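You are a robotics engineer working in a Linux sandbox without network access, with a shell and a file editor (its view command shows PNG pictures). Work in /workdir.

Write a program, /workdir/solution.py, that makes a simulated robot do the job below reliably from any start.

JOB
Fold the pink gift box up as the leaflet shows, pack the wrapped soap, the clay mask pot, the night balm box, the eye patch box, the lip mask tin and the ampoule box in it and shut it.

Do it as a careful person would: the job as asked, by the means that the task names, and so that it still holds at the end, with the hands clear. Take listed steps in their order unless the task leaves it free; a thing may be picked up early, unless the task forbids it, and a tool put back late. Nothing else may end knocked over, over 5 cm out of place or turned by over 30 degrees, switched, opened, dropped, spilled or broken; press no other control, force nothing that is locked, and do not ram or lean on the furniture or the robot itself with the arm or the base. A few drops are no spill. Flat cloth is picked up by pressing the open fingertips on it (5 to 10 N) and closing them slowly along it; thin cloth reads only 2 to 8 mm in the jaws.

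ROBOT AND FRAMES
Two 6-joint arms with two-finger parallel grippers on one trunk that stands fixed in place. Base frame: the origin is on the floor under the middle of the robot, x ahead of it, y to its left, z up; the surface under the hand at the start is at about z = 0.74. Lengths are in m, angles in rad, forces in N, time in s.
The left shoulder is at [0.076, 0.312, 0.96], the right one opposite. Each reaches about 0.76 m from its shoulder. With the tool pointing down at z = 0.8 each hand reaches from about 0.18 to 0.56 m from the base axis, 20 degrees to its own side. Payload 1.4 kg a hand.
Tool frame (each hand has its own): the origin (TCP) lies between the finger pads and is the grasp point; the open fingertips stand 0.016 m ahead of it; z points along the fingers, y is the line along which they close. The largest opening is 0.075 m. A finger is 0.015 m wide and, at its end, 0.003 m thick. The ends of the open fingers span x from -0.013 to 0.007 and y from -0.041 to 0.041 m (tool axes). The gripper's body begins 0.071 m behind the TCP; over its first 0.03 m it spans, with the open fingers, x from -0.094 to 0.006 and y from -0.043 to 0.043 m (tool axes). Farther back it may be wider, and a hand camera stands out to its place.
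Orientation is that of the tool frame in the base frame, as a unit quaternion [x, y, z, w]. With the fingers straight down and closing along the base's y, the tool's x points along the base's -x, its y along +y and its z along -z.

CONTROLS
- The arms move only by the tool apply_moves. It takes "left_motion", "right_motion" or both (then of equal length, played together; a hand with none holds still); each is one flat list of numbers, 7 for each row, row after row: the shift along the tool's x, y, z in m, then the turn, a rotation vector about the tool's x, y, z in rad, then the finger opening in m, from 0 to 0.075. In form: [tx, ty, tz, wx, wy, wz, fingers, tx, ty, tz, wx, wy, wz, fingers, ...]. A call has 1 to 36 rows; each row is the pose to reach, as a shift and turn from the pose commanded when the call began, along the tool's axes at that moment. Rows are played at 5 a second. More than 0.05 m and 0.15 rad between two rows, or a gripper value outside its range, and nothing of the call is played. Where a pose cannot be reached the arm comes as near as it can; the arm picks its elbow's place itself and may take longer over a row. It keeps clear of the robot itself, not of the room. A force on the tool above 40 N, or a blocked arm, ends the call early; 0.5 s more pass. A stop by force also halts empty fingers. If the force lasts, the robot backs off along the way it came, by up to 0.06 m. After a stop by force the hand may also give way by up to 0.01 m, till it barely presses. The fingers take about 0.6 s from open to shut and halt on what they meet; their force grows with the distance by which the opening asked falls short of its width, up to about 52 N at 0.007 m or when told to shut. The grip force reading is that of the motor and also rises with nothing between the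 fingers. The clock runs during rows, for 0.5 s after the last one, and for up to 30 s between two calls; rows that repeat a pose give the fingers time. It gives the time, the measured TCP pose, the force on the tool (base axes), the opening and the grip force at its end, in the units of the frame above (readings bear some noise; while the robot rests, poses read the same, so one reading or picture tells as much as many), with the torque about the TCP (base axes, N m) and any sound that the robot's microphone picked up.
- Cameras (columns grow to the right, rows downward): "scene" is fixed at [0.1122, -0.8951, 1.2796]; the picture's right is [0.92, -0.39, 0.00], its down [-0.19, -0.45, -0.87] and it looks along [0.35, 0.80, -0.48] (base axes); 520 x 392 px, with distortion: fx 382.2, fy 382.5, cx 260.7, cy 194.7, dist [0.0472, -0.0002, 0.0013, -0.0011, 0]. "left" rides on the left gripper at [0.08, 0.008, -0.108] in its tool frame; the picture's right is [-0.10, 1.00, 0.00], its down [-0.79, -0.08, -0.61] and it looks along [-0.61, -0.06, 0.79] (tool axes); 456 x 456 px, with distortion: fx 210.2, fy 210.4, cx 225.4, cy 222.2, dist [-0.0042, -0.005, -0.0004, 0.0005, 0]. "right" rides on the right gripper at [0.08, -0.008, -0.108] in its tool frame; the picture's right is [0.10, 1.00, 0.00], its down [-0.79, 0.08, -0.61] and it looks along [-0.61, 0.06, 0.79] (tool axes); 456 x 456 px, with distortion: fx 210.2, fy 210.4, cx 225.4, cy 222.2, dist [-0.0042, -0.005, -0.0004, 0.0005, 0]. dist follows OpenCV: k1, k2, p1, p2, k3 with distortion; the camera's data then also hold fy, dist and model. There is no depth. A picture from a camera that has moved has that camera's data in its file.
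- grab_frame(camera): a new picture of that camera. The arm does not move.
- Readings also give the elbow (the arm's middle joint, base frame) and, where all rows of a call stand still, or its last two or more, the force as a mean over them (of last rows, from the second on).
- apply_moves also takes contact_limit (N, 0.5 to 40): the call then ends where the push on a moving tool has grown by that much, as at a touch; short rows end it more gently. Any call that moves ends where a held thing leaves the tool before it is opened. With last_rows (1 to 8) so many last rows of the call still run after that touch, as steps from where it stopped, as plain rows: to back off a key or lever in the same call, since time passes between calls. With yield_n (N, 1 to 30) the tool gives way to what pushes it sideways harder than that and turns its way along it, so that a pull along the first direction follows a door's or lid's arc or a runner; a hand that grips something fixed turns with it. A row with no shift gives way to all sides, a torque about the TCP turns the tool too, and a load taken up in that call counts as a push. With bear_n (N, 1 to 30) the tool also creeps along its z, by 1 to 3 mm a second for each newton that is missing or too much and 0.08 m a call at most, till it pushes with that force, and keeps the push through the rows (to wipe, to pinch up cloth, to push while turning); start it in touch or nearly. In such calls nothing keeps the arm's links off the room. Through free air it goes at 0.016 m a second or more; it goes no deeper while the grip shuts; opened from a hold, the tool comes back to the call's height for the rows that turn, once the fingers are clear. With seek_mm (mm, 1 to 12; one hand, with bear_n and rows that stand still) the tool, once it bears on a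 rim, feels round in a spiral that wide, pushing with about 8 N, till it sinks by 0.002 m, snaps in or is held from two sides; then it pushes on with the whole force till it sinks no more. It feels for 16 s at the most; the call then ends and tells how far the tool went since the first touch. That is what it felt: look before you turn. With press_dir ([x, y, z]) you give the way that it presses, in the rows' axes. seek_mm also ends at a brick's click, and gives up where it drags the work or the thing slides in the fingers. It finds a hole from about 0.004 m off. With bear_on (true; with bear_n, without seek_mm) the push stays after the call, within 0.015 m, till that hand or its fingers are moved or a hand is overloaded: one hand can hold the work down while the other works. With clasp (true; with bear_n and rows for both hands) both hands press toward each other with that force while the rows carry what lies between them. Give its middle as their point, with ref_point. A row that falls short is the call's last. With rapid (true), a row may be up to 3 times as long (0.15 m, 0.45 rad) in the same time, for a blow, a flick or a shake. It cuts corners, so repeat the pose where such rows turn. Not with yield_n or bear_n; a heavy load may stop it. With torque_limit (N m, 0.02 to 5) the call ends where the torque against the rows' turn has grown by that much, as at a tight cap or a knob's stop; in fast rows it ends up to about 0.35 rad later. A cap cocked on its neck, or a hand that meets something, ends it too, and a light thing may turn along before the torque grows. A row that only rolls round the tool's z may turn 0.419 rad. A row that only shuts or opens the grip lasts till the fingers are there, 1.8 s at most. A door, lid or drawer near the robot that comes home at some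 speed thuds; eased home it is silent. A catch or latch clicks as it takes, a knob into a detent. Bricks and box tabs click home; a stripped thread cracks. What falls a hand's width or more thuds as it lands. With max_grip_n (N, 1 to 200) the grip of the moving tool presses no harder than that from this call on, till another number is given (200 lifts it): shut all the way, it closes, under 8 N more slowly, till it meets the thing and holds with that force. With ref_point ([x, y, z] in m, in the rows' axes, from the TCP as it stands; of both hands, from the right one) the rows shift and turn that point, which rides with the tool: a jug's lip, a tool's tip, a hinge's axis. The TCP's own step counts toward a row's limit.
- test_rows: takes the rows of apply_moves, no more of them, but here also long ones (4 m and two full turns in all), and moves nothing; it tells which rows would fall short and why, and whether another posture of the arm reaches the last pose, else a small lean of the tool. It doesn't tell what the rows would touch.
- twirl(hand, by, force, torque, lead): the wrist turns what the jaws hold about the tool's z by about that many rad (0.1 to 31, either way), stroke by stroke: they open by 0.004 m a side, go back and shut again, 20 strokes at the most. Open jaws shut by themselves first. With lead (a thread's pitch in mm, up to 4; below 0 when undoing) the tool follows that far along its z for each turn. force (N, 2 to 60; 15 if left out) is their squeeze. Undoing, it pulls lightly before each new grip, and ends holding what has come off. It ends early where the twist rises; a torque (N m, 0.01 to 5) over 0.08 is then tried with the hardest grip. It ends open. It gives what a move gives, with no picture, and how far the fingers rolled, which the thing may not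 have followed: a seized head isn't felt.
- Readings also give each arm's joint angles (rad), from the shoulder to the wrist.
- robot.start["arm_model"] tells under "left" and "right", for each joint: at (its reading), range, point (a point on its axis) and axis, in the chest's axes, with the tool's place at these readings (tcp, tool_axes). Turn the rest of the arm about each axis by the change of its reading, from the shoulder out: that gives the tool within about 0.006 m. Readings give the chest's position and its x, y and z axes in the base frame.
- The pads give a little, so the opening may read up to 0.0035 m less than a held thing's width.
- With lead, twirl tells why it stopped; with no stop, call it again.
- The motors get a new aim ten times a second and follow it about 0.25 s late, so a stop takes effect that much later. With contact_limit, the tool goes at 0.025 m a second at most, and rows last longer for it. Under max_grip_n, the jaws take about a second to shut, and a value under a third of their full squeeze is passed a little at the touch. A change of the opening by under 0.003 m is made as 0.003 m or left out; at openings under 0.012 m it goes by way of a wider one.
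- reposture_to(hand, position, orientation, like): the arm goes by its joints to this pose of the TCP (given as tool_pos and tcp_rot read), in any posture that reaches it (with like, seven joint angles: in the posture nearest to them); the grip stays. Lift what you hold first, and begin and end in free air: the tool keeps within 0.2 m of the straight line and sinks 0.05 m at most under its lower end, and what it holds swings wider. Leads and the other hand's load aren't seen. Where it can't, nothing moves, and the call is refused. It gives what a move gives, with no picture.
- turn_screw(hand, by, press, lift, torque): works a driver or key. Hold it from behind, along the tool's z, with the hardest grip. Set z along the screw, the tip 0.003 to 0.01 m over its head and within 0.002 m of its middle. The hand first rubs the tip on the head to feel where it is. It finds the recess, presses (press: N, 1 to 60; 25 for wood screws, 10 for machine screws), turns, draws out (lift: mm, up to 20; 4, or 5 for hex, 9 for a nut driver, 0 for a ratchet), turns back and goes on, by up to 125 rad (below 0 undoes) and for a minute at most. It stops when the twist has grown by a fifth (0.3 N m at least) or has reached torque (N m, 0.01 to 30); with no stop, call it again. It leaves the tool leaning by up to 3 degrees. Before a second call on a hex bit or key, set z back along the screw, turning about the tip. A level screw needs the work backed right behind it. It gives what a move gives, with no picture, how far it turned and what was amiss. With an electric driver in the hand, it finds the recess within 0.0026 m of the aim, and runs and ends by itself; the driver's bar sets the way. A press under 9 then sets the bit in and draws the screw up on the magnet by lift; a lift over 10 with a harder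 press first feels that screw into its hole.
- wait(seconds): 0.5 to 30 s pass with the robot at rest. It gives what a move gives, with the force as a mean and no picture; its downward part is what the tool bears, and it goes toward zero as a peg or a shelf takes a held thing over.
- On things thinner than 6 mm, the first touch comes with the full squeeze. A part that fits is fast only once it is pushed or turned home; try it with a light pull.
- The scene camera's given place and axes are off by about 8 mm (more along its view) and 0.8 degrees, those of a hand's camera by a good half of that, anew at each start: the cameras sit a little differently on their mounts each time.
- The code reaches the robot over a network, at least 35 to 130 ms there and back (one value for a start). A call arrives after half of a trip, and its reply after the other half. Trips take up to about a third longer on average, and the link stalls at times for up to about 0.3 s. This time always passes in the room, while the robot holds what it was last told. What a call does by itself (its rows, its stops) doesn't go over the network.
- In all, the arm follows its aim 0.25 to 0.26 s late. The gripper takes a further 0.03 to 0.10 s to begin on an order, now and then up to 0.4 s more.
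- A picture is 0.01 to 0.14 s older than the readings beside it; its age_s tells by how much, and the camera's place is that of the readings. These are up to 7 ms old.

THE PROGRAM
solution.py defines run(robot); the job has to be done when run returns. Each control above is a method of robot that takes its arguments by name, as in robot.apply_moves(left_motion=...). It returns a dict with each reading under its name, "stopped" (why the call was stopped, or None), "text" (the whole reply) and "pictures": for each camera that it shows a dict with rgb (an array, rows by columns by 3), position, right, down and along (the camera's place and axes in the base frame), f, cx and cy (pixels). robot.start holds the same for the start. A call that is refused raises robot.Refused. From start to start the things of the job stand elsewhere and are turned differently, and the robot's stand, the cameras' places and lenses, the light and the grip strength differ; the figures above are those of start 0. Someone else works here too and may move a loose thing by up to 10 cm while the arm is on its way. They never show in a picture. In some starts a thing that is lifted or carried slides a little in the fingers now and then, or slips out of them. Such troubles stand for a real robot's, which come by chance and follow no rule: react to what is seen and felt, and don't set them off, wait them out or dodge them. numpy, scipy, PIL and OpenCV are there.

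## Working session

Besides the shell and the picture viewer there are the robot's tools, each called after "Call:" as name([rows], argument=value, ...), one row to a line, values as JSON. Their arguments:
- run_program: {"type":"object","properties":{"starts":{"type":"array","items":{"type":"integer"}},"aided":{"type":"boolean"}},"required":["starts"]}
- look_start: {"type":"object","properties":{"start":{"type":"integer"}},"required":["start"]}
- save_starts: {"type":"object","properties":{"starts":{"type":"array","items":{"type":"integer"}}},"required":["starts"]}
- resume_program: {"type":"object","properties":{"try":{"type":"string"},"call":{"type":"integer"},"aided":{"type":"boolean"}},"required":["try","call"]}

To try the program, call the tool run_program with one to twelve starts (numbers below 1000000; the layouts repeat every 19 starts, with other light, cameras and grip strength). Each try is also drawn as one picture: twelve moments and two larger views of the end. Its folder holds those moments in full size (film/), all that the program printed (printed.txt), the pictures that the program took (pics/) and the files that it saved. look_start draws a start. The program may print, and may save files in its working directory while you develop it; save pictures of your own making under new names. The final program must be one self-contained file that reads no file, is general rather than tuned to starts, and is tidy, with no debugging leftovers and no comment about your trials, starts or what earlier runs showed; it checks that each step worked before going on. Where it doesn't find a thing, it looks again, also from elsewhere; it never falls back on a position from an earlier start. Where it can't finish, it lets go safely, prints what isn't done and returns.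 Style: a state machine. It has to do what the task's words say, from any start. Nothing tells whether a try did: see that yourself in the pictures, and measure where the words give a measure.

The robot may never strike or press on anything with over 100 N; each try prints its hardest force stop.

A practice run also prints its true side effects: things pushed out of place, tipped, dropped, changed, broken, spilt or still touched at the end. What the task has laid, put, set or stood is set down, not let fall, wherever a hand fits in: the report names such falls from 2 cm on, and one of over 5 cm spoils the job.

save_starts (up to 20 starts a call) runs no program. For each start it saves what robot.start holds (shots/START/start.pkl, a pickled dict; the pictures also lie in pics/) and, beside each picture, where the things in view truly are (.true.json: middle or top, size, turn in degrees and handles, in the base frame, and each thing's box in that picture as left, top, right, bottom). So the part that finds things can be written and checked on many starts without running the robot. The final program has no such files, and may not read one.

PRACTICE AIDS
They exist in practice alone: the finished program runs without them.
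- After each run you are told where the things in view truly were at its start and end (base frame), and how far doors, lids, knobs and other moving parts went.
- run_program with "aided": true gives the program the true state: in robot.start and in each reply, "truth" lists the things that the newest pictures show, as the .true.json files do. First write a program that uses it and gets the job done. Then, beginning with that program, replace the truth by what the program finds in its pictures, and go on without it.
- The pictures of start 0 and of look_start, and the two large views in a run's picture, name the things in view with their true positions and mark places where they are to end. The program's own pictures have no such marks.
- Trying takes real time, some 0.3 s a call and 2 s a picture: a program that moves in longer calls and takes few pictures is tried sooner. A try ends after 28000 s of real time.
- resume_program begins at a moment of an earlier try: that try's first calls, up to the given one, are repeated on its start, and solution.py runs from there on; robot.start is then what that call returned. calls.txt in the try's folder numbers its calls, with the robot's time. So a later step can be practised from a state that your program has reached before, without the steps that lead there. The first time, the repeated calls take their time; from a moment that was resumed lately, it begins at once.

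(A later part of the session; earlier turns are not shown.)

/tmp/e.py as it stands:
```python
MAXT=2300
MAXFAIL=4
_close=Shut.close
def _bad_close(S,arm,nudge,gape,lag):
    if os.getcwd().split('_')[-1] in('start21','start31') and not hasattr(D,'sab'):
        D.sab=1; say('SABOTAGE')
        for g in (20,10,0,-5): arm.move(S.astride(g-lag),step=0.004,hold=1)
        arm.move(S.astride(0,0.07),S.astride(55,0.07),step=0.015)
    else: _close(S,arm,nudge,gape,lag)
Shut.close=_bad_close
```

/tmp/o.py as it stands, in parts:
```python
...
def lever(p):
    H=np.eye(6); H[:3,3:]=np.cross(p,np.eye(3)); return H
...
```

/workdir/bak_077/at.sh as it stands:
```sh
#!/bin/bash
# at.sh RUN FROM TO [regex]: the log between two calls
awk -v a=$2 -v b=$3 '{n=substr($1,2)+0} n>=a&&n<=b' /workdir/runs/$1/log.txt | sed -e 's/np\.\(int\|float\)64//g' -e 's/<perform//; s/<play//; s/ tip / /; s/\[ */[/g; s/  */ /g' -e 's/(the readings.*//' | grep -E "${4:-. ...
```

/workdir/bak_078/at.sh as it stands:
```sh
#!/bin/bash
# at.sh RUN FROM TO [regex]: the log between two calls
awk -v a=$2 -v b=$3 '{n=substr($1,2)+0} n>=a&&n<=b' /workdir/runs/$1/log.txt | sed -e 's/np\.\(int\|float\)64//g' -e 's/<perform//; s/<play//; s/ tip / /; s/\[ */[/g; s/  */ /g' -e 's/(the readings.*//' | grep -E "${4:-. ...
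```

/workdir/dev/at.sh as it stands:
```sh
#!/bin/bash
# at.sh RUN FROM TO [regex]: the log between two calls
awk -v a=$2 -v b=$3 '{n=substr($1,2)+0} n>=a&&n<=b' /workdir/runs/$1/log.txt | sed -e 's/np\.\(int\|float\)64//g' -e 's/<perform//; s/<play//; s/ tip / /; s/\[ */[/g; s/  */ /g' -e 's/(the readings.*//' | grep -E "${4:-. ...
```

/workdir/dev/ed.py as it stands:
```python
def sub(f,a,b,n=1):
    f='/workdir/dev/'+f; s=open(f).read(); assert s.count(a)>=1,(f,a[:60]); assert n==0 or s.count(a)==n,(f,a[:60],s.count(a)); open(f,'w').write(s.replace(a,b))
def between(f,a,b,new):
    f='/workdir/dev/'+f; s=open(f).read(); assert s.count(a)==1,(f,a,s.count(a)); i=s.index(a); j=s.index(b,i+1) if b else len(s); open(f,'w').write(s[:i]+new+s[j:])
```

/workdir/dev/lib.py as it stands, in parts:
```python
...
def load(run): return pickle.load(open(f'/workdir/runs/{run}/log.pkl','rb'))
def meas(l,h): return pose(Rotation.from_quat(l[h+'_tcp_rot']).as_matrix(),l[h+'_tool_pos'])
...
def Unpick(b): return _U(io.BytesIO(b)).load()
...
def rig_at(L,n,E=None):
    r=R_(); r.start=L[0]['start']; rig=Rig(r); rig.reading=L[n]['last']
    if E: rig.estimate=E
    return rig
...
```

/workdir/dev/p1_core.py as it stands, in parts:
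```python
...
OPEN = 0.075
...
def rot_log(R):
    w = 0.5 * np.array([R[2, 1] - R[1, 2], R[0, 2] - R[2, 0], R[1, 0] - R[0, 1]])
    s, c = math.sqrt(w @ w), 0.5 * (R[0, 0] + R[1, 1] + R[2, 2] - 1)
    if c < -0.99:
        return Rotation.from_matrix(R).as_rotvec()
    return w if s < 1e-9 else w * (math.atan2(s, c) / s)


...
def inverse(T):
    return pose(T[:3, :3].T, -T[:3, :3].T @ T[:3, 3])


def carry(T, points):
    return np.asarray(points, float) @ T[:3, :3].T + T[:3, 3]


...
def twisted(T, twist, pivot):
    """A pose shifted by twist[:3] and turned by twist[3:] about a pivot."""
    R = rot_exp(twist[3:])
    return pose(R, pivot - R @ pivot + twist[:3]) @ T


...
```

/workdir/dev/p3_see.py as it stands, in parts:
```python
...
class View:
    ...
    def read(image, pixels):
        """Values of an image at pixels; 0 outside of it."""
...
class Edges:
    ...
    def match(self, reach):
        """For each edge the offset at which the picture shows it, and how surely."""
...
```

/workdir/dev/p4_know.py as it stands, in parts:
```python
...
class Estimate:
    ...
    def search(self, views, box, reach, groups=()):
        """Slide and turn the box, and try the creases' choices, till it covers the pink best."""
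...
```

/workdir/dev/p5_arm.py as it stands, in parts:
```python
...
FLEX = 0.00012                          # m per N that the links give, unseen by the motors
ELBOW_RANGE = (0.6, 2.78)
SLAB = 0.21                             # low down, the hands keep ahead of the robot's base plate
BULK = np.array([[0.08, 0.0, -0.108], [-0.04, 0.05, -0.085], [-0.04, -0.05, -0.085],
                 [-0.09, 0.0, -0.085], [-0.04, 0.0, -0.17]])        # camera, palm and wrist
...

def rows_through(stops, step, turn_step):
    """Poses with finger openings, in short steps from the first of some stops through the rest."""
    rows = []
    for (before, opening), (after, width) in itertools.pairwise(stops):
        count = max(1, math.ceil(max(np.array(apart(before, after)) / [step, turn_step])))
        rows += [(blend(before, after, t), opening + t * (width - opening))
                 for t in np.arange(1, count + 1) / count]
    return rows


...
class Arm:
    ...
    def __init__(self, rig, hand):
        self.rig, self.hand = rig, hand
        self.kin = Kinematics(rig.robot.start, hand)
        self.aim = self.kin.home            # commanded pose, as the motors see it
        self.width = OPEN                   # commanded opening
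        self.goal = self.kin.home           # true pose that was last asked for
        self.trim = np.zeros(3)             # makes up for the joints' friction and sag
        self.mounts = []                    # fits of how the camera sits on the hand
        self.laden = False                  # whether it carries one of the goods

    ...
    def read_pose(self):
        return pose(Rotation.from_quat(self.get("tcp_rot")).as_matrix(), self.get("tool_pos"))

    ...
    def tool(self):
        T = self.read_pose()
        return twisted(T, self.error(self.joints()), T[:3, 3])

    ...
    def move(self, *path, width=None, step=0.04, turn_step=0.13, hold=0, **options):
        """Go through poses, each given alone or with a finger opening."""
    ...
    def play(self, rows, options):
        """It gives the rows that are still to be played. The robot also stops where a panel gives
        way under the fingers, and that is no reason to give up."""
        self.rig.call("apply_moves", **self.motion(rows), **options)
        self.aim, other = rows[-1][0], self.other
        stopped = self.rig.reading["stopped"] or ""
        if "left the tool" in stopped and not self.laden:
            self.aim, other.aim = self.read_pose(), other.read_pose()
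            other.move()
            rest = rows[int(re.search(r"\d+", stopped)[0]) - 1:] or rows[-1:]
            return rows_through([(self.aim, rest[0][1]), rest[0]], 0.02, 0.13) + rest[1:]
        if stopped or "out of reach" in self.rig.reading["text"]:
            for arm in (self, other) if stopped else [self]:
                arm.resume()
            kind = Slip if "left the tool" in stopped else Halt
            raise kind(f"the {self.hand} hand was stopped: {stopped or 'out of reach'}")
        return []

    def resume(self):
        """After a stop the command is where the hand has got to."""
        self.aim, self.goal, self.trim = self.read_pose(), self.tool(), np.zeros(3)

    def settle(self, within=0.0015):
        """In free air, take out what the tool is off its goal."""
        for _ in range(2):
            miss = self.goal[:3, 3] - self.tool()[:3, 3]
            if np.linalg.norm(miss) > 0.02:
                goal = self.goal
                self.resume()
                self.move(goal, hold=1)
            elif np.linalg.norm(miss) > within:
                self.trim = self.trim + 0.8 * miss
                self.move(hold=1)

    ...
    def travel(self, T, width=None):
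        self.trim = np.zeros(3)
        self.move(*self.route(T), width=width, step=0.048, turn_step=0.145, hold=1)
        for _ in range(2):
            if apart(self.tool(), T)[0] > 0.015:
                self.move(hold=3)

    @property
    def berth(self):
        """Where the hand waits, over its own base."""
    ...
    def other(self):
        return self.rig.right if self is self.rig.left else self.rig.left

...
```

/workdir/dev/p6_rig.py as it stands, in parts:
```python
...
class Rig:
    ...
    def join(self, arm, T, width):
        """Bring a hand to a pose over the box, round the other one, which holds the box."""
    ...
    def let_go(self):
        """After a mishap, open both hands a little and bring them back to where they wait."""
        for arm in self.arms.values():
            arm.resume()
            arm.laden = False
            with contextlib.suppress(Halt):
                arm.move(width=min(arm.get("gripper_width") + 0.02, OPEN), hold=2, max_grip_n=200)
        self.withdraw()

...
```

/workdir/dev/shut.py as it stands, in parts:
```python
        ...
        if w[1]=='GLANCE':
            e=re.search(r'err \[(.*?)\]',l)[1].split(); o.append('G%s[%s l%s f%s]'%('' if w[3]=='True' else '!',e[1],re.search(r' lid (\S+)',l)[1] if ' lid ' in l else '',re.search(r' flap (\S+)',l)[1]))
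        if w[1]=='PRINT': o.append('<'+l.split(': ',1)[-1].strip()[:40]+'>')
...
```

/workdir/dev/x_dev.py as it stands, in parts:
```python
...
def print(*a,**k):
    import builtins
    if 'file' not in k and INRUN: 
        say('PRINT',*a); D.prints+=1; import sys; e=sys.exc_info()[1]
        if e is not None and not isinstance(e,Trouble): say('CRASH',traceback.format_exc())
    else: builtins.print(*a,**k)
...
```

```bash
cd /workdir; grep -n "def twisted" -A6 dev/p1_core.py; grep -n "resume()\|\.travel(" dev/p*.py; cat > /tmp/ed1.py <<'EOF'
exec(open('/workdir/dev/ed.py').read())
sub('p5_arm.py','''ELBOW_RANGE = (0.6, 2.78)
''','''ELBOW_RANGE = (0.6, 2.78)
AT_REST = np.diag(np.repeat([0.002, 0.01], 3) ** 2)     # covariance of a free hand about its command
''')
sub('p5_arm.py','''def rows_through(''','''def lever(point):
    """Takes a twist about the origin to the same twist about a point."""
    return np.block([[np.eye(3), np.cross(point, np.eye(3))], [np.zeros((3, 3)), np.eye(3)]])


def rows_through(''')
sub('p5_arm.py','''        self.width = OPEN                   # commanded opening
''','''        self.drift = np.zeros((6, 6))       # covariance of the robot's own command about the aim
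        self.width = OPEN                   # commanded opening
''')
sub('p5_arm.py','''            self.aim, other.aim = self.read_pose(), other.read_pose()
            other.move()
''','''            self.restart()
            other.restart()
            other.move()
''')
between('p5_arm.py','''    def resume(self):''','''    def settle(''','''    def restart(self):
        """After a stop the robot's command is roughly where the hand has got to."""
        self.aim = self.read_pose()
        spread = lever(-self.aim[:3, 3])
        self.drift = 30 * spread @ AT_REST @ spread.T

    def resume(self):
        """Go on from where the hand has stopped."""
        self.restart()
        self.goal, self.trim = self.tool(), np.zeros(3)

    def align(self):
        """At rest in free air, the hand shows where the robot's command is."""
        here, H = self.read_pose(), lever(self.aim[:3, 3])
        miss = np.r_[(here - self.aim)[:3, 3], rot_log(here[:3, :3] @ self.aim[:3, :3].T)]
        weight = np.linalg.inv(H @ self.drift @ H.T + AT_REST)
        if miss @ weight @ miss > 40:
            return self.restart()
        gain = self.drift @ H.T @ weight
        self.aim = twisted(self.aim, H @ gain @ miss, self.aim[:3, 3])
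        self.drift = self.drift - gain @ H @ self.drift

''')
sub('p5_arm.py','''                self.move(hold=3)

''','''                self.move(hold=3)
        self.align()

''')
sub('p6_rig.py','''            arm.resume()
            arm.laden = False
''','''            arm.goal, arm.trim, arm.laden = arm.tool(), np.zeros(3), False
''')
EOF
python3 /tmp/ed1.py; cat > /tmp/o2.py <<'EOF'
exec(open('/workdir/dev/lib.py').read())
import re
# chi2 of travel ends before any stop
v=[];big=[]
for d in sorted(glob.glob('/workdir/runs/078_start*')):
    run=d.split('/')[-1]; L=load(run); lines=open(d+'/log.txt').read().split('\n')
    for i,l in enumerate(lines):
        if re.match(r'#(\d+) (STOP|SHORT|PRINT)',l): break
        m=re.match(r'#(\d+)\s+(travel\S*) ([lr]) tip',l)
        if m and int(m[1])+1 in L:
            k=int(m[1]); h='left' if m[3]=='l' else 'right'
            if re.match(r'#\d+\s+'+m[2]+' '+m[3],lines[i+1]): continue
            a=L[k+1]['aim'][h]; M=meas(L[k]['last'],h); e=np.r_[M[:3,3]-a[:3,3],rot_log(M[:3,:3]@a[:3,:3].T)]
            c=e@np.linalg.inv(AT_REST)@e; v.append(c)
            if c>25: big.append((run,k,m[2],h,(e[:3]*1000).round(),np.degrees(e[3:]).round(1),round(c)))
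print(len(v),np.percentile(v,[50,90,99,100])); [print(b) for b in big[:20]]
EOF
python3 /tmp/o2.py; W=170 dev/at.sh 078_start30 338 470 "travel.* r " | cut -c1-70 | head -20
```

```text
70:def twisted(T, twist, pivot):
71-    """A pose shifted by twist[:3] and turned by twist[3:] about a pivot."""
72-    R = rot_exp(twist[3:])
73-    return pose(R, pivot - R @ pivot + twist[:3]) @ T
74-
75-
76-def blend(A, B, t):
dev/p5_arm.py:210:                arm.resume()
dev/p5_arm.py:225:                self.resume()
dev/p6_rig.py:237:        arm.travel(over, width)
dev/p6_rig.py:285:            arm.travel(stop, width)
dev/p6_rig.py:315:            arm.resume()
925 [ 4.57   7.8   12.37  18.134]
#349 travel<fly r [259 -375 202] err [-1 5 2] w 73.2 g 0 F [0 0 -2] [3
#350 travel<fly r [348 -167 137] err [-3 -1 -4] w 73.2 g 0 F [-1 0 2] 
#353 travel<fly r [364 -338 81] err [-7 -2 0] w 0.0 g 38 F [2 1 2] [37
#378 travel<fly r [260 -376 200] err [0 4 0] w 75.0 g 0 F [0 0 -3] [36
#383 travel<fly r [465 -280 102] err [-4 -2 -1] w 39.9 g 0 F [-6 0 0] 
#392 travel<fly r [366 -196 135] err [1 1 -5] w 75.0 g 0 F [5 1 0] [34
#395 travel<fly r [350 -245 78] err [-5 -2 -4] w 0.0 g 38 F [4 -1 -2] 
#414 travel<fly r [260 -375 202] err [0 5 2] w 75.0 g 0 F [1 1 -2] [34
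#419 travel<fly r [242 -221 101] err [-4 -2 -1] w 39.9 g 0 F [-1 -1 2]
#429 travel<fly r [407 -231 121] err [10 -3 -13] w 74.7 g 0 F [4 0 -1]
#430 travel<fly r [407 -231 121] err [11 -4 -13] w 74.7 g 0 F [4 -1 0]
#431 travel<fly r [407 -231 121] err [11 -4 -13] w 74.7 g 0 F [3 1 -1]
#434 travel<fly r [370 -204 85] err [15 -6 -18] w 39.6 g 0 F [-4 -2 -1
#435 travel<fly r [370 -204 85] err [15 -6 -18] w 39.6 g 0 F [-3 -2 1]
#436 travel<fly r [370 -204 85] err [15 -6 -18] w 39.6 g 0 F [-4 -3 0]
#444 travel<fly r [410 -140 139] err [4 -1 -1] w 75.0 g 0 F [-5 -2 -1]
#447 travel<fly r [427 -212 78] err [1 -2 -4] w 0.0 g 39 F [4 1 0] [42
```

```bash
cd /workdir; cat dev/p9_pack.py
```

```text
# ---------------------------------------------------------------- packing

PINCH = np.array([-0.001, 0.0, 0.009])  # where the pads hold a thing, tool frame
CARRY = 0.075                           # height at which things are carried
FLOOR = TABLE + 0.0025                  # things stand about that high, on table, card or tray
INSIDE = np.array([0.087, 0.065])       # half of the floor that the lid's wings and flap leave free
WOODS = (0.12, -0.33), (0.27, -0.43)    # tints of the table and the tray
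CARDS = (0.38, 0.03), (0.48, 0.06)      # of the card, in the light and in the shade
GREY = (-0.06, -0.09)
GOODS = (("lip mask tin", (42, 42, 18), (0.95, 0.08), (0, 32)),     # size, tint, place in the box
         ("eye patch box", (56, 44, 20), (-0.32, 0.45), (55, -29)),
         ("clay mask pot", (46, 46, 22), GREY, (-56, 33)),
         ("wrapped soap", (60, 42, 22), (0.21, -1.05), (-55, -30)),
         ("night balm box", (46, 46, 22), (0.28, 0.45), (56, 33)),
         ("ampoule box", (60, 34, 18), (-0.45, -0.45), (0, -30)))


class Item:
    """A thing to pack. Its poses are those of the middle of its bottom."""

    def __init__(self, rig, name, size, tint, slot):
        self.rig, self.name, self.size, self.tint = rig, name, np.array(size) / 1000, tint
        self.slot, self.is_round = np.array(slot) / 1000, name.endswith(("tin", "pot"))
        self.period = 15 if self.is_round else 90 if size[0] == size[1] else 180    # of its looks
        self.spot = self.seat = None        # where it was last seen: outside, or in the box
        self.first = None                   # where it was first seen
        self.lost, self.packed, self.misses = True, False, 0
        corners = np.array([[1, 1, 0], [-1, 1, 0], [-1, -1, 0], [1, -1, 0]])
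        ring = ([heading(a) for a in range(0, 360, 12)] if self.is_round
                else np.linspace(corners, np.roll(corners, 1, 0), 10).reshape(-1, 3))
        self.rim = (np.array(ring) / 2 + UP) * self.size
        self.skin = np.vstack([self.rim, self.rim * [1, 1, 0]])

    @property
    def place(self):
        return self.spot if self.seat is None else self.rig.place @ self.seat

    @place.setter
    def place(self, T):
        seat = inverse(self.rig.place) @ T
        self.spot, self.seat = (None, seat) if (np.abs(seat[:2, 3]) < INSIDE).all() else (T, None)
        self.lost, self.first = False, T if self.first is None else self.first

    def votes(self, view):
        """For each pixel, from 1 where it has this thing's tint to -1 where it has another. Grey
        may be the gloss on any of them, and card is expected only about the box."""
        def off(*tints):
            return np.min([np.hypot(*np.moveaxis(view.tint - np.float32(tint), -1, 0))
                           for tint in tints], 0)
        rival = off(*WOODS, *[tint for _, _, tint, _ in GOODS if tint not in (self.tint, GREY)])
        bare = copy.copy(view)
        bare.free = np.full(rival.shape, not self.lost, np.uint8)
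        for polygon in np.split(self.rig.box.corners(), CORNER_SPLITS):
            bare.hide(polygon, 12)
        rival = np.where(bare.free, rival, np.minimum(rival, off(*CARDS)))
        return np.clip((rival - off(self.tint)) / 0.12 + 0.3, -1, 1) * view.free

    def patch(self, view, votes):
        """The point of the table where a patch of its tint and of about its size is."""
        flat = view.read(votes + 1, view.project(GRID + self.size[2] * UP)) - 1
        _, labels, stats, _ = cv2.connectedComponentsWithStats(opened(flat > 0.2, 2))
        flat[stats[labels, cv2.CC_STAT_AREA] > 5 * self.size[0] * self.size[1] / CELL ** 2] = -1
        score, room = 2 * cv2.blur(flat, (7, 7)) - cv2.blur(flat, (17, 17)), self.rig.room
        score -= 9 * ((room.inside < 0.015) | (room.leaflet < 0.04 * self.is_round))
        if not self.lost:
            score -= 10 * np.maximum(np.linalg.norm(GRID - self.place[:3, 3], axis=-1) - 0.11, 0)
        return GRID[np.unravel_index(np.argmax(score), score.shape)]

    def sight(self, view):
        """Where a picture shows it, or None. Its outline holds all of its tint, and its top has
        that tint more surely than its sides, which may be dark."""
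        votes = self.votes(view)
        tinted, other, first = np.maximum(votes, 0), np.minimum(votes, 0), self.patch(view, votes)
        sides = 0.15 if self.is_round else 0.33
        whole, top = tinted + sides * other, (1 - 2 * sides) * other

        def outline(state, points):
            pixels = view.project(carry(places(*state), points + FLOOR * UP))
            return cv2.convexHull(np.int32(8 * np.clip(pixels, -200, 700)))

        def within(state, points, image):
            mask = cv2.fillConvexPoly(np.zeros(image.shape, np.uint8), outline(state, points), 1,
                                      shift=3)
            return cv2.mean(image, mask)[0] * cv2.countNonZero(mask)

        def merit(state):
            return within(state, self.skin, whole) + within(state, self.rim, top)

        def climb(state, steps, moves):
            for step in steps:
                for _ in range(8):
                    state, before = max(state + step * np.vstack([0 * state, moves, -moves]),
                                        key=merit), state
                    if (state == before).all():
                        break
            return state
        moves = np.diag([1, 1, 30 * (not self.is_round)])
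        yaw = 0.0 if self.lost else math.atan2(*self.place[1::-1, 0])
        turns = sorted(np.radians(np.arange(-72, 91, 18)), key=abs)[:self.period // 18 or 1]
        state = max((climb(np.r_[first[:2], yaw + by], (0.005, 0.002), moves[:2]) for by in turns),
                    key=merit)
        state = climb(state, (0.002, 0.001, 0.0005), moves)
        shown = within(state, self.rim, view.free)
        ring, foreign = (np.diff([within(state, self.skin * [grown, grown, 1], image)
                                  for grown in (1.15, 1.7)])[0] for image in (view.free, -other))
        if (shown > 0.65 * cv2.contourArea(outline(state, self.rim)) / 64 + 10
                and merit(state) > 0.45 * shown and foreign > 0.8 * max(ring, 0.8 * shown)):
            return places(*state) @ pose(p=FLOOR * UP)
        return None

    def notice(self, view, sought):
        """Keep where a hand's picture shows it, from near by and from above; tell if it does.
        A lost thing is taken for seen only about a point where things are sought."""
        T = None if self.lost and sought is None else self.sight(view)
        if T is None:
            return False
        way = view.pose[:3, 3] - T[:3, 3]
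        if unit(way)[2] < 0.47 or (np.linalg.norm(T[:3, 3] - sought) > 0.17 if self.lost
                                   else np.linalg.norm(way) > 0.32):
            return False
        if not self.packed or apart(T, self.place)[0] < 0.03:
            self.place = T
        return True

    def grips(self):
        """The ways to take it from above; far off, the hand leans and takes its near end. Grips
        of one kind hold it alike."""
        found = []
        for degrees in range(0, 360, min(self.period, 90)):
            for pitch, near in ((0, 0), (10, 0), (20, 0), (30, 0), (37, 0), (40, 0.01), (43, 0.014)):
                if not (near and self.is_round):
                    width = self.size[int(degrees % 180 == 0)]
                    T = tool_at(near * heading(degrees) + (0.013 + 0.0001 * pitch) * UP,
                                upright(degrees, pitch), PINCH)
                    over = shifted(T, (CARRY - 0.005) * UP + 0.0005 * pitch * heading(degrees))
                    cost = (0.05 * pitch + 0.15 * max(pitch - 20, 0) * (1 + self.is_round)
                            + 50 * (width - self.size[1]))
                    found += [Way(arm, [T, over], cost, width=width,
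                                  kind=(arm, pitch, degrees % self.period))
                              for arm in self.rig.arms.values()]
        return found

    def best_seat(self, points):
        """Where it is to stand in the box: near its own place, clear of the walls and of some
        points of other things, or else on top of them."""
        u, v = np.meshgrid(np.arange(-0.07, 0.071, 0.002), np.arange(-0.046, 0.047, 0.002))
        middles, half = np.c_[u.ravel(), v.ravel()], self.size[1::-1] / 2
        off = np.abs(points[:, :2] - middles[:, None])
        gaps = np.linalg.norm(off, axis=-1) - half[0] if self.is_round else (off - half).max(-1)
        gap = np.minimum(gaps.min(1, initial=1), (INSIDE - half - np.abs(middles)).min(1) + 0.003)
        cost = np.linalg.norm(middles - self.slot, axis=1) + 3 * np.maximum(0.007 - gap, 0)
        best = np.argmin(cost + (gap < 0.002))
        return pose(turn(UP, math.pi / 2), [*middles[best], FLOOR] if gap[best] >= 0.002
                    else [*self.slot, FLOOR + 0.022])


def crowding(grip, T, points, play):
    """What speaks against a grip on a thing at some place, with points of other things round it."""
    poses = [blend(*(T @ grip.poses), t) for t in (0.0, 0.25, 0.5, 1.0)]
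    near = [touches(poses, min(grip.width + play, OPEN), points, margin)
            for margin in (0.0, 0.003, 0.006)]
    return np.inf if near[0] else 2.0 * near[1] + 1.0 * near[2]


class Packer:
    """Brings the goods into the box."""

    def __init__(self, rig):
        self.rig, self.items = rig, [Item(rig, *details) for details in GOODS]

    def behold(self, arm, item, sought=None):
        """Look at the things from where a hand is, and tell whether one of them is seen."""
        view = self.rig.view(arm.hand)
        return {each: each.notice(view, sought) for each in self.items}[item]

    def search(self, item):
        """Look for a thing where it was, where the scene camera shows it and the other lost
        ones, and all round."""
        rig = self.rig
        rig.withdraw()
        scene = rig.view("scene")
        guesses = {each: each.sight(scene) for each in self.items if each.lost}
        crowd = [T[:3, 3] for T in [*guesses.values(), *self.first_places] if T is not None]
        middle = np.median(crowd or [rig.place[:3, 3]], 0)
        likely = [T[:3, 3] for T in (item.place, guesses[item]) if T is not None]
        likely.insert(len(likely) if self.first_places else 0, middle)
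        table = GRID[::28, ::28][(rig.room.inside > 0.03)[::28, ::28]]
        table = table[np.argsort(np.linalg.norm(table - middle, axis=1))]
        for point in [*likely, *table[table[:, 0] < 0.72][:10]]:
            arm = rig.left if point[1] > -0.15 else rig.right
            point = np.r_[point[:2] + rig.dice.normal(0, 0.01, 2), TABLE]
            rig.face(arm, point, arm.goal)
            if self.behold(arm, item, point):
                return
        raise Trouble(f"the {item.name} isn't in sight")

    @property
    def first_places(self):
        return [each.first for each in self.items if each.first is not None]

    def rims(self, item):
        """Points of the box and of all things but one."""
        return np.vstack([self.rig.box.rims()] + [carry(each.place, each.skin) for each in self.items
                                                  if each is not item and not each.lost])

    def plan(self, item):
        """A grip to take a thing with, and one to put it in the box at the origin, with the box
        standing within its reach. It gives None where there is no such pair."""
        rig, grips, rims, takes = self.rig, item.grips(), self.rims(item), {}
        for grip in grips:
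            if grip.reached(item.place[None], 0.0)[0]:
                takes[grip] = (grip.price(item.place) + crowding(grip, item.place, rims, 0.016)
                               + 2 * (not grip.reached(item.place[None], 0.008)[0])
                               + rig.dice.uniform(0, 1.5 * item.misses))
        takes = {grip: takes[grip] for grip in sorted(takes, key=takes.get) if takes[grip] < np.inf}
        if not takes:
            return None
        spots = self.spots(rims)
        spots = spots[np.any([grip.reached(spots, 0.008) for grip in takes], 0)]
        direct = {grip.kind: takes[grip] - min(takes.values()) for grip in reversed(takes)}
        relayed = {grip.kind: 6.0 for grip in grips if grip.reached(spots, 0.012).any()}
        rims = carry(inverse(rig.place), rims)
        seat = item.best_seat(rims[(np.abs(rims[:, :2]) < INSIDE).all(1) & (rims[:, 2] < FLOOR + 0.025)])
        puts = [Way(grip.arm, seat @ grip.poses, kind=grip.kind, width=grip.width, seat=seat,
                    cost=grip.cost + crowding(grip, seat, rims, 0.004) + rig.dice.uniform(0, item.misses)
                    + min(kinds.get(grip.kind, np.inf) for kinds in (direct, relayed)))
                for grip in grips]
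        before = rig.place
        team = rig.station([put for put in puts if put.cost < np.inf])
        if not team or apart(before, rig.place)[0] > 0:
            return None
        put = team[0]
        if put.kind in direct:
            return next(grip for grip in takes if grip.kind == put.kind), put
        later = np.any([grip.reached(spots, 0.012) for grip in grips if grip.kind == put.kind], 0)
        return self.layover(item, takes, spots[later])

    def spots(self, rims):
        """Poses for laying a thing over: on the table, or where another one has been taken from."""
        firsts = np.array(self.first_places)[:, :3, 3]
        table = self.rig.room.spots()
        table = table[(cdist(table, firsts).min(1) > 0.12) & (cdist(table, rims[::3]).min(1) > 0.07)]
        free = np.vstack([table, firsts[cdist(firsts, rims).min(1) > 0.045]])
        T = places(free[:, :1], free[:, 1:2], np.radians(np.arange(0, 360, 20)))
        T[..., 2, 3] = free[:, 2:]
        return T.reshape(-1, 4, 4)

    def layover(self, item, takes, spots):
        """A grip, and the nearest of some spots where it can leave a thing."""
        rims = self.rims(item)
        spots = spots[np.argsort(np.linalg.norm(spots[:, :3, 3] - item.place[:3, 3], axis=1))]
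        for grip in takes:
            for T in spots[grip.reached(spots, 0.008)][:200]:
                if crowding(grip, T, rims, 0.026) == 0:
                    return grip, Way(grip.arm, T @ grip.poses, width=grip.width, seat=None, spot=T)
        return None

    def take(self, item, grip):
        """Lift a thing, after looking at it from over it and from close by. It gives the hand's
        poses there, or None if the thing has to be approached anew."""
        arm, opening, seen = grip.arm, min(grip.width + 0.022, OPEN), False
        self.rig.reach(arm, item.place @ grip.poses[1], opening)
        for height in (0.4, 0.0):
            before = item.place
            seen |= self.behold(arm, item)
            shift, angle = apart(before, item.place)
            if shift > 0.025 or angle > 0.35 or not (seen or height):
                item.lost, item.misses = not seen, item.misses + 1
                return arm.move(before @ grip.poses[1])
            T, over = item.place @ grip.poses
            arm.move(blend(T, over, height), step=0.012 + 0.03 * height, hold=1)
            arm.settle(0.0015 if height else 0.004)
        arm.move(width=0, hold=2, max_grip_n=10)
        if abs(arm.get("gripper_width") - grip.width + 0.001) > 0.005:
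            item.misses += 1
            arm.move(width=opening, hold=2, max_grip_n=200)
            return arm.move(over)
        arm.laden = True
        arm.move(blend(T, over, 0.3), over, step=0.02)
        return T, over

    @staticmethod
    def set_down(arm, T, over, width):
        arm.move(blend(T, over, 0.4), step=0.025, hold=1)
        arm.settle()
        arm.move(T, step=0.012, hold=1)
        if arm.tool()[2, 3] > T[2, 3] + 0.012:
            raise Trouble("something is in the way of setting down")
        arm.laden = False
        arm.move(width=width + 0.005, hold=2, max_grip_n=200)
        arm.move(blend(T, over, 0.3), over, step=0.02)

    def deliver(self, item, put):
        rig, arm = self.rig, put.arm
        rig.reach(arm, put.poses[1] if put.seat is None else rig.place @ put.poses[1], 0.0)
        if put.seat is None:
            self.set_down(arm, *put.poses, put.width)
            item.place = put.spot
        else:
            rig.glance(arm)
            self.set_down(arm, *rig.place @ put.poses, put.width)
            item.place, item.packed = rig.place @ put.seat, True
        self.behold(arm, item)

    def fetch(self, item, grip, put):
        """Carry a thing; if that fails, it is put back."""
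        rig, arm, origin = self.rig, grip.arm, None
        try:
            origin = self.take(item, grip)
            if origin:
                self.deliver(item, put)
        except Trouble as trouble:
            item.misses += 1
            if origin and arm.laden and not isinstance(trouble, Slip):
                rig.reach(arm, origin[1], 0.0)
                self.set_down(arm, *origin, grip.width)
            item.lost = not item.packed
            raise

    def step(self):
        """Do the next thing; it tells when all is packed."""
        waiting = [item for item in self.items if not item.packed]
        for item in sorted(waiting, key=lambda item: (not item.lost, item.seat is None, item.misses // 3)):
            if item.lost:
                return self.search(item)
            before = self.rig.place
            plan = self.plan(item)
            if plan:
                return self.fetch(item, *plan)
            if apart(before, self.rig.place)[0] > 0:
                return False
            if item.seat is not None:
                item.packed = True
                return False
        for item in waiting:
            item.lost, item.misses = True, item.misses + 1
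        if waiting:
            raise Trouble(f"the {waiting[0].name} can't be brought to the box")
        return True
```

```bash
cd /workdir; W=200 dev/at.sh 078_start26 733 1222 "FETCH|PRINT|SEE deliver|SLIDE|SHORT|STOP" | sed 's/| .*||/||/' | uniq -f1 | cut -c1-150; echo; W=200 dev/at.sh 078_start34 755 1004 "FETCH|PRINT|SEE deliver|SLIDE|SHORT|STOP" | sed 's/| .*||/||/' | cut -c1-150
```

```text
#751 FETCH lip mask tin right (0, 0) w42 seat 0 32 0 1.6
#770 SEE deliver lip True || lip true uvz [0 36 11] yaw 53 tilt 0
#770 FETCH eye patch box left (10, 0) w44 spot 0.30 -0.06 0.0
#788 SEE deliver eye True || eye true uvz [-140 29 10] yaw 36 tilt 0
#788 FETCH eye patch box left (10, 0) w44 spot 0.30 -0.06 0.0
#804 SEE deliver eye True || eye true uvz [-137 28 10] yaw 35 tilt 0
#804 FETCH eye patch box left (10, 0) w44 spot 0.30 -0.06 0.0
#821 SEE deliver eye True || eye true uvz [-136 31 10] yaw 36 tilt 0
#821 FETCH eye patch box left (10, 0) w44 spot 0.30 -0.06 0.0
#837 SEE deliver eye True || eye true uvz [-139 29 10] yaw 36 tilt 0
#837 FETCH eye patch box left (10, 0) w44 spot 0.30 -0.06 0.0
#854 SEE deliver eye True || eye true uvz [-139 29 10] yaw 35 tilt 0
#854 FETCH eye patch box left (10, 0) w44 spot 0.30 -0.06 0.0
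#871 SEE deliver eye True || eye true uvz [-140 28 10] yaw 35 tilt 0
#871 FETCH eye patch box left (10, 0) w44 spot 0.30 -0.06 0.0
#886 SEE deliver eye True || eye true uvz [-140 30 10] yaw 35 tilt 0
#886 FETCH eye patch box left (10, 0) w44 spot 0.30 -0.06 0.0
#903 SEE deliver eye True || eye true uvz [-139 30 10] yaw 35 tilt 0
#903 FETCH eye patch box left (10, 0) w44 spot 0.30 -0.06 0.0
#920 SEE deliver eye True || eye true uvz [-142 26 10] yaw 36 tilt 0
#920 FETCH eye patch box right (10, 90) w56 seat 54 -30 0 6.9
#940 SEE deliver eye True || eye true uvz [52 -27 12] yaw 90 tilt 0
#940 FETCH clay mask pot left (20, 0) w46 seat -56 32 0 4.0
#960 SEE deliver cla True || cla true uvz [-56 31 13] yaw 148 tilt 0
#960 SLIDE by -30 0 -14 haul
#972 FETCH wrapped soap left (0, 0) w42 seat -56 -30 0 1.0
#984 FETCH wrapped soap left (0, 0) w42 seat -56 -30 0 1.9
#987 FETCH wrapped soap left (0, 0) w42 seat -56 -30 0 2.6
#1005 SEE deliver wra True || wra true uvz [-57 -27 13] yaw 89 tilt 0
#1005 FETCH night balm box right (43, 0) w46 spot 0.54 -0.18 0.0
#1014 SHORT an: row 1 (row 1: the arm is stretched; short by 0.006 m and 0.0 rad)
#1014 PRINT pack the goods: the right hand was stopped: out of reach
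#1031 FETCH night balm box right (43, 0) w46 spot 0.54 -0.18 0.0
#1049 SEE deliver nig False || nig true uvz [156 -14 83] yaw 7 tilt 2
#1049 FETCH night balm box right (20, 0) w46 seat 56 32 0 4.5
#1052 FETCH night balm box right (20, 0) w46 seat 56 38 0 5.5
#1071 SEE deliver nig True || nig true uvz [54 45 13] yaw 93 tilt 0
#1071 PRINT pack the goods: the ampoule box can't be brought to the box
#1160 FETCH ampoule box left (20, 90) w60 spot 0.43 0.05 0.0
#1177 SEE deliver amp True || amp true uvz [-64 157 13] yaw 71 tilt 0
#1177 SLIDE by -60 0 14 haul
#1190 FETCH ampoule box right (10, 0) w34 seat 0 -30 0 8.6
#1210 SEE deliver amp True || amp true uvz [4 -32 11] yaw 90 tilt 0
#1210 SLIDE by -30 0 14 haul

#761 FETCH lip mask tin left (20, 0) w42 seat 0 32 0 1.0
#779 SEE deliver lip False || lip true uvz [1 35 11] yaw 162 tilt 0
#779 FETCH eye patch box left (20, 90) w56 spot 0.42 0.06 0.0
#794 SEE deliver eye True || eye true uvz [-6 173 10] yaw 141 tilt 0
#794 FETCH eye patch box right (0, 0) w44 seat 54 -30 0 2.8
#814 SEE deliver eye True || eye true uvz [56 -27 12] yaw 91 tilt 0
#814 FETCH clay mask pot left (30, 0) w46 spot 0.42 0.06 0.0
#830 SEE deliver cla True || cla true uvz [-13 170 11] yaw 93 tilt 0
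#830 FETCH clay mask pot right (0, 0) w46 seat -56 32 0 1.0
#851 SEE deliver cla True || cla true uvz [-50 32 13] yaw 94 tilt 0
#851 FETCH wrapped soap left (30, 90) w60 spot 0.42 0.06 0.0
#868 SEE deliver wra True || wra true uvz [-7 173 11] yaw 161 tilt 0
#868 FETCH wrapped soap right (0, 0) w42 seat -56 -30 0 3.7
#873 FETCH wrapped soap right (0, 0) w42 seat -56 -30 0 8.8
#880 STOP stopped in row 2 (right hand): the force on the tool passed its limit at 43 N 
#880 PRINT pack the goods: the right hand was stopped: stopped in row 2 (right hand): the force on the tool passed its limit at 43 N 
#897 FETCH wrapped soap right (10, 0) w42 seat -56 -30 0 3.0
#917 SEE deliver wra True || wra true uvz [-57 -39 13] yaw 86 tilt 0
#917 FETCH ampoule box left (43, 90) w60 spot 0.42 0.06 0.0
#934 SEE deliver amp True || amp true uvz [2 185 9] yaw 158 tilt 0
#934 FETCH ampoule box right (0, 0) w34 seat 0 -30 0 0.6
#955 SEE deliver amp True || amp true uvz [1 -31 11] yaw 90 tilt 0
#955 PRINT pack the goods: the night balm box can't be brought to the box
#968 FETCH night balm box left (43, 0) w46 spot 0.42 0.06 0.0
#985 SEE deliver nig True || nig true uvz [2 184 11] yaw 49 tilt 0
#985 FETCH night balm box right (0, 0) w46 seat 56 34 0 4.6
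#1004 SEE deliver nig True || nig true uvz [57 30 13] yaw 0 tilt 0
```

```bash
cd /workdir; cat > /tmp/pe.py <<'EOF'
exec(open('/workdir/dev/lib.py').read())
import re
rows=[]
for d in sorted(glob.glob('/workdir/runs/%s_start*'%sys.argv[1])):
    run=d.split('/')[-1]; L=load(run); f=None; o=[]; stops=0
    for l in open(d+'/log.txt'):
        if re.match(r'#(\d+) (STOP|SHORT)',l): stops+=1
        m=re.match(r'#(\d+) FETCH (.*) (left|right) \((\d+), (\d+)\) w\d+ seat (-?\d+) (-?\d+) (-?\d+)',l)
        if ' FETCH ' in l: f=m
        m=re.match(r'#(\d+) SEE deliver (\w+) (\w+) .*true uvz \[ *(-?\d+) +(-?\d+) +(-?\d+)\] yaw (\d+)',l)
        if m and f and 'state' in L[int(m[1])]:
            job=Unpick(L[int(m[1])]['state']); it=[i for i in job.packer.items if i.name==f[2]][0]
            t=np.array([int(m[4]),int(m[5])]); p=np.array([int(f[6]),int(f[7])]); e=it.seat[:2,3]*1000 if it.seat is not None else np.array([999,999])
            o.append('%s%s%s %d,%d/%.0f,%.0f%s%s'%(m[2],f[3][0],f[4],*(t-p),*(e-t),'' if m[3]=='True' else '?','' if int(m[6])<15 else ' z'+m[6])); rows.append([*(t-p),*(e-t),m[3]=='True',int(f[4]),f[3]=='left'])
    print(run[4:],stops,' | '.join(o))
r=np.array(rows); print('true-plan',r[:,:2].mean(0),r[:,:2].std(0),'est-true',r[r[:,4]>0,2:4].mean(0),r[r[:,4]>0,2:4].std(0))
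EOF
python3 /tmp/pe.py 078;  W=130 dev/at.sh 078_start26 1031 1056 | cut -c1-130 | sed 's/\] back.*/]/; s/\] near.*/]/;s/\] fr.*/]/'
```

```text
start21 2 lipl0 1,2/-1,-2 | eyel10 0,4/2,-6 | clal0 1,0/-1,-1 | wral10 1,8/0,-6 | nigl30 -2,6/2,-6? | ampl20 -2,-2/-0,-3
start22 1 lipr0 -2,8/-3,-4 | eyer20 -11,3/-1,-5 | clar0 -1,1/-3,-1 | wrar10 3,8/-2,-3 | nigr0 -1,7/-1,-10 | ampr20 5,2/6,-2 z19
start23 0 lipr0 3,3/-2,-2 | eyer0 2,-2/-2,-0 | clal0 3,3/-4,-4 | wral20 2,7/-2,-10 | nigr10 0,0/-0,-5 | ampr10 2,-1/-0,-2
start26 3 lipr0 0,4/-0,-3 | eyer10 -2,3/-1,-1 | clal20 0,-1/-1,2 | wral0 -1,3/-2,2 | nigr20 -2,7/3,-9 | ampr10 4,-2/-1,-2
start27 2 lipl20 1,4/-1,-4? | eyel0 2,3/1,-1 | clal20 5,-3/-3,5 | wral0 3,4/-2,2 | nigl0 -2,5/2,-10 | ampl0 1,6/0,1
start30 5 
start31 1 lipl0 1,3/0,-2 | eyel20 1,5/2,-3 | clal0 3,-1/-0,-1 | wral0 1,4/-1,-6 | nigl20 -1,0/6,-7 | ampl20 1,1/2,-2
start33 0 lipl20 -2,1/0,-1 | eyel0 2,1/-1,-3 | clal0 -2,2/1,1 | wral10 4,3/1,-6 | nigl0 0,2/3,-8 | ampl20 -4,1/1,-3
start34 2 lipl20 1,3/-1,-3? | eyer0 2,3/0,-1 | clar0 6,0/0,-2 | wrar10 -1,-9/-1,10 | ampr0 1,-1/-2,2 | nigr0 1,-4/0,-3
start35 0 lipr0 1,-2/-0,0 | eyer20 -7,2/1,-2 | clal20 4,3/-4,-3? | wral20 0,10/1,-9 | nigr10 -1,0/0,1 | ampr0 2,1/-2,-2
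start36 3 lipl20 3,-1/-2,0 | eyel10 1,7/-1,-4 | clal0 2,0/-3,1 | wral0 2,2/-5,-0 | nigl0 0,0/0,-2 | ampl20 -2,-2/-2,1
start37 3 lipl0 0,3/0,-3 | eyer0 1,-5/0,1 | clar20 13,-10/-6,2 | wral10 3,8/-4,-6 z25 | nigl20 -3,-2/1,-0 | ampl20 -4,2/7,-4
true-plan [0.636 1.818] [3.122 3.77 ] est-true [-0.377 -2.248] [2.303 3.566]
#1031 SEE search nig True | nig -7,5,-1 | amp -5,4,-3 || nig true uvz [73 228 15] yaw 115 tilt 0
#1031 TURN pack 21 t=1627
#1031 FETCH night balm box right (43, 0) w46 spot 0.54 -0.18 0.0
#1032 travel<fly l [259 382 200] err [-1 2 0] w 74.9 g 0 F [4 1 1] [410 -114 0 y-29 t0] far=90 back=26 lid=-1 flap=42 nw=92 fw=92 
#1033 travel<fly r [541 56 82] err [-3 1 -2] w 67.9 g 0 F [-7 -7 0] [410 -114 0 y-29 t0]
#1034 SEE take nig True | nig 12,2,-3 | amp 21,12,-5 || nig true uvz [73 228 15] yaw 115 tilt 0
#1035 take<fetch r [578 55 41] err [2 3 -1] w 67.9 g 0 F [-9 -8 2] [410 -114 0 y-29 t0] far=90 front=90 top=88 inner=92 back=26 li
#1036 settle<take r [574 50 34] err [-3 -2 -8] w 67.9 g 0 F [8 10 -1] [410 -114 0 y-29 t0] far=90 front=90 top=88 inner=92 back=26
#1037 settle<take r [579 54 47] err [3 2 5] w 67.9 g 0 F [-8 -5 0] [410 -114 0 y-29 t0] far=90 front=90 top=88 inner=92 back=26 li
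#1038 SEE take nig True | nig 10,5,15 || nig true uvz [73 228 15] yaw 115 tilt 0
#1039 take<fetch r [583 48 15] err [0 -3 1] w 67.9 g 0 F [6 5 0] [410 -114 0 y-29 t0] far=90 top=88 inner=92 back=26 lid=-1 nw=92 
#1040 take<fetch r [583 50 16] err [1 -1 2] w 49.7 g 11 F [5 4 0] [410 -114 0 y-29 t0] far=90 top=88 inner=92 back=26 lid=-1 nw=92
#1041 take<fetch r [566 49 85] err [4 2 1] w 49.7 g 10 F [7 6 -1] [410 -114 0 y-29 t0] far=90 top=88 inner=92 back=26 lid=-1 nw=92
#1042 travel<fly r [538 -214 73] err [4 -3 -8] w 49.7 g 11 F [8 0 -3] [410 -114 0 y-29 t0] far=90 top=88 inner=92 back=26 lid=-1 f
#1043 set_down<deliver r [540 -201 37] err [3 -3 -2] w 49.7 g 11 F [-1 -1 1] [410 -114 0 y-29 t0] far=90 top=88 inner=92 back=26 l
#1044 settle<set_down r [536 -199 34] err [-1 0 -6] w 49.7 g 11 F [7 -1 -2] [410 -114 0 y-29 t0] far=90 top=88 inner=92 back=26 li
#1045 settle<set_down r [538 -198 37] err [1 0 -2] w 49.7 g 10 F [2 1 -3] [410 -114 0 y-29 t0] far=90 top=88 inner=92 back=26 lid=
#1046 set_down<deliver r [539 -190 15] err [1 0 4] w 49.7 g 10 F [-2 0 2] [410 -114 0 y-29 t0] far=90 top=88 inner=92 back=26 lid=
#1047 set_down<deliver r [539 -190 15] err [1 0 4] w 49.7 g 10 F [-2 1 2] [410 -114 0 y-29 t0] far=90 top=88 inner=92 back=26 lid=
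#1048 set_down<deliver r [539 -210 79] err [4 1 -2] w 49.7 g 10 F [0 0 -2] [410 -114 0 y-29 t0] far=90 top=88 inner=92 back=26 lid
#1049 SEE deliver nig False | || nig true uvz [156 -14 83] yaw 7 tilt 2
#1049 TURN pack 22 t=1660
#1049 FETCH night balm box right (20, 0) w46 seat 56 32 0 4.5
#1050 travel<fly r [545 -186 77] err [6 3 -1] w 67.5 g 0 F [-8 -1 0] [410 -114 0 y-29 t0] far=90 front=90 top=88 inner=92 back=26 
#1051 SEE take nig True | lip 1,4 | eye -2,11,19 | nig 3,0,0 || nig true uvz [157 -15 11] yaw 6 tilt 0
#1052 take<fetch r [544 -187 77] err [6 2 -1] w 67.5 g 0 F [-9 -1 0] [410 -114 0 y-29 t0] far=90 front=90 top=88 inner=92 back=26 
#1052 TURN pack 23 t=1664
#1052 FETCH night balm box right (20, 0) w46 seat 56 38 0 5.5
#1053 travel<fly r [535 -201 74] err [1 1 -7] w 67.5 g 0 F [7 1 -3] [410 -114 0 y-29 t0] far=90 front=90 top=88 inner=92 back=26 f
#1054 SEE take nig True | nig 2,2,-2 || nig true uvz [157 -15 11] yaw 6 tilt 0
#1055 take<fetch r [541 -201 36] err [3 1 -2] w 67.5 g 0 F [0 0 2] [410 -114 0 y-29 t0] far=90 front=90 top=88 inner=92 back=26 li
#1056 settle<take r [538 -202 34] err [-1 0 -5] w 67.5 g 0 F [8 2 -1] [410 -114 0 y-29 t0] far=90 front=90 top=88 inner=92 back=26
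```

```bash
cd /workdir; cat > /tmp/pe2.py <<'EOF'
exec(open('/workdir/dev/lib.py').read())
import re
for d in sorted(glob.glob('/workdir/runs/%s_start*'%sys.argv[1])):
    run=d.split('/')[-1]; L=load(run); f=None; o=[]
    for l in open(d+'/log.txt'):
        if ' FETCH ' in l:
            f=re.match(r'#(\d+) FETCH (.*) (left|right) \((\d+), (\d+)\) w\d+ (seat|spot) (\S+) (\S+)',l); o=[]
        if not f or not f[2].startswith(sys.argv[2]): continue
        n=int(l.split()[0][1:]); h=f[3]
        def rel(n):
            e=L[n]; E=Unpick(L[int(f[1])]['state']).rig.estimate; rig=rig_at(L,n,E); T=rig.arms[h].tool(); t=e['T'][f[2]]
            return (carry(inverse(T),t['centre'])*1000).round().astype(int), ('' if f[2] in e['fresh'] else '?')
        if 'SEE take' in l: o.append(re.search(r'\|.*?'+f[2][:3]+r' (\S+)',l)[1] if 'True' in l else '-')
        if 'take<fetch' in l and ' g 1' in l: o.append('%s%s'%rel(n))
        if 'GLANCE' in l: o.append('G'+','.join(re.search(r'err \[(.*?)\]',l)[1].split()))
        if 'set_down' in l and ' g 1' in l and 'settle' not in l: o.append('%s%s'%rel(n))
        if 'SEE deliver' in l and f[6]=='seat':
            x=meas(L[n]['last'],h)[:2,0]
            print(run[9:],h[0],f[4],'x->%.1f,%.1f'%tuple(x),re.sub(' +',' ',' '.join(o)).replace('[ ','['),re.search(r'uvz (\[.*?\])',l)[1],(re.search(r'\|.*?'+f[2][:3]+r' (\S+)',l) or [0,0])[1])
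EOF
python3 /tmp/pe2.py 078 wra; python3 /tmp/pe2.py 078 cla
```

```text
21 l 10 x->0.1,1.0 -2,3,-1 -2,1,-0 [0 3 11] [-1 2 13] G0.9,1.8,-0.1 [3 2 13] [3 2 13] [-55 -22  13] 1,-4,-1
22 r 10 x->-0.2,1.0 -2,8,-2 -3,9,-0 G-1.7,1.,0. [-53 -22  13] -4,-2,2
23 l 20 x->0.3,0.8 -1,-4,-2 -1,-2,-1 [2 0 9] [0 -2 12] G1.9,2.5,-0.4 [4 1 10] [4 2 11] [-54 -23  13] -3,-5,-0
26 l 0 x->-0.5,-0.8 1,-2,-1 -1,-3,-1 [1 1 10] [1 1 11] G0.2,2.3,-0.9 [0 -1 12] [-1 -1 11] [-57 -27  13] 1,6,2
27 l 0 x->-0.5,-0.9 -3,3,3 -3,4,0 [-4 1 8] [-4 0 9] G1.7,3.1,0.3 [-1 -3 9] [-2 -2 8] [-53 -26  13] 1,5,-2
31 l 0 x->0.3,1.0 0,-1,-1 0,-2,-2 [2 1 10] G1.1,-1.2,0.2 [1 -1 12] [2 0 12] [2 -1 13] [-55 -26  13] -1,-5,2
33 l 10 x->0.2,1.0 -4,4,0 -4,2,0 [-2 6 9] [-4 6 10] G-2.1,1.8,0.2 [1 4 10] [1 5 10] [-52 -27  13] -3,-4,2
34 r 10 x->0.0,-1.0 6,-1,-0 5,0,1 [4 -1 11] [3 -3 13] G-0.4,3.,-1. [4 -1 7] [4 -1 6] [-57 -39  13] -1,13,2
35 l 20 x->-0.2,0.9 -4,-0,-2 -4,-2,0 [1 3 13] G-2.1,1.7,-0.5 [4 5 13] [-56 -20  13] 0,-6,0
36 l 0 x->0.3,0.9 2,-0,0 1,2,1 G2.2,-2.,0. [-54 -28  13] -2,-0,1
37 l 10 x->0.1,1.0 -2,1,-2 -3,-1,-0 [2 3 8] [-1 2 9] G2.3,4.1,0.1 [2 1 9] [2 3 4] [-53 -24  25] -3,-2,-7
21 l 0 x->-0.4,0.9 -2,3 -2,3 [-4 0 9] [-4 0 11] G0.3,2.3,-0.2 [-3 1 11] [-3 0 11] [-55  32  13] -1,1
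22 r 0 x->-0.9,0.4 -3,2 -1,1 G-1.4,4.1,0.2 [-57  33  13] -4,1
23 l 0 x->0.4,0.9 -1,1 -0,1 G1.8,2.4,-0.6 [-53  35  13] 0,-1
26 l 20 x->-0.9,0.3 0,0 0,-4 G2.4,-0.3,-1.3 [-56  31  13] 2,-1
27 l 20 x->-0.9,-0.1 1,3 1,3 [-1 -2 8] [-1 -1 10] G2.1,3.8,-0.2 [-2 -2 9] [-2 -3 10] [-51  29  13] -1,2
31 l 0 x->-0.5,0.9 -1,-1 -0,1 [-3 0 5] [-3 -1 7] G0.9,-0.7,-0.1 [-2 1 7] [-2 1 7] [-53  31  13] 0,-1
33 l 0 x->-0.7,0.7 -3,4 -3,3 [-1 -4 10] [-1 -4 12] G-2.2,3.8,-0.3 [-4 2 11] [-3 1 10] [-58  34  13] -3,2
34 r 0 x->-0.9,0.5 3,-0 - G3.3,2.,-0.2 [-50  32  13] 4,-1
35 l 20 x->-0.2,0.9 -2,1 -4,-2 [-3 3 12] [-2 2 13] G-2.5,1.2,-0.6 [1 5 13] [1 5 13] [-52  35  13] true
36 l 0 x->-0.4,0.9 -1,0 - G1.6,1.2,-0.3 [-54  32  13] -2,3
37 r 20 x->0.6,-0.7 5,15 5,21 [19 -3 6] [19 0 8] G-0.7,8.4,-0.2 [14 2 5] [15 2 4] [-45  22  13] -3,5
```

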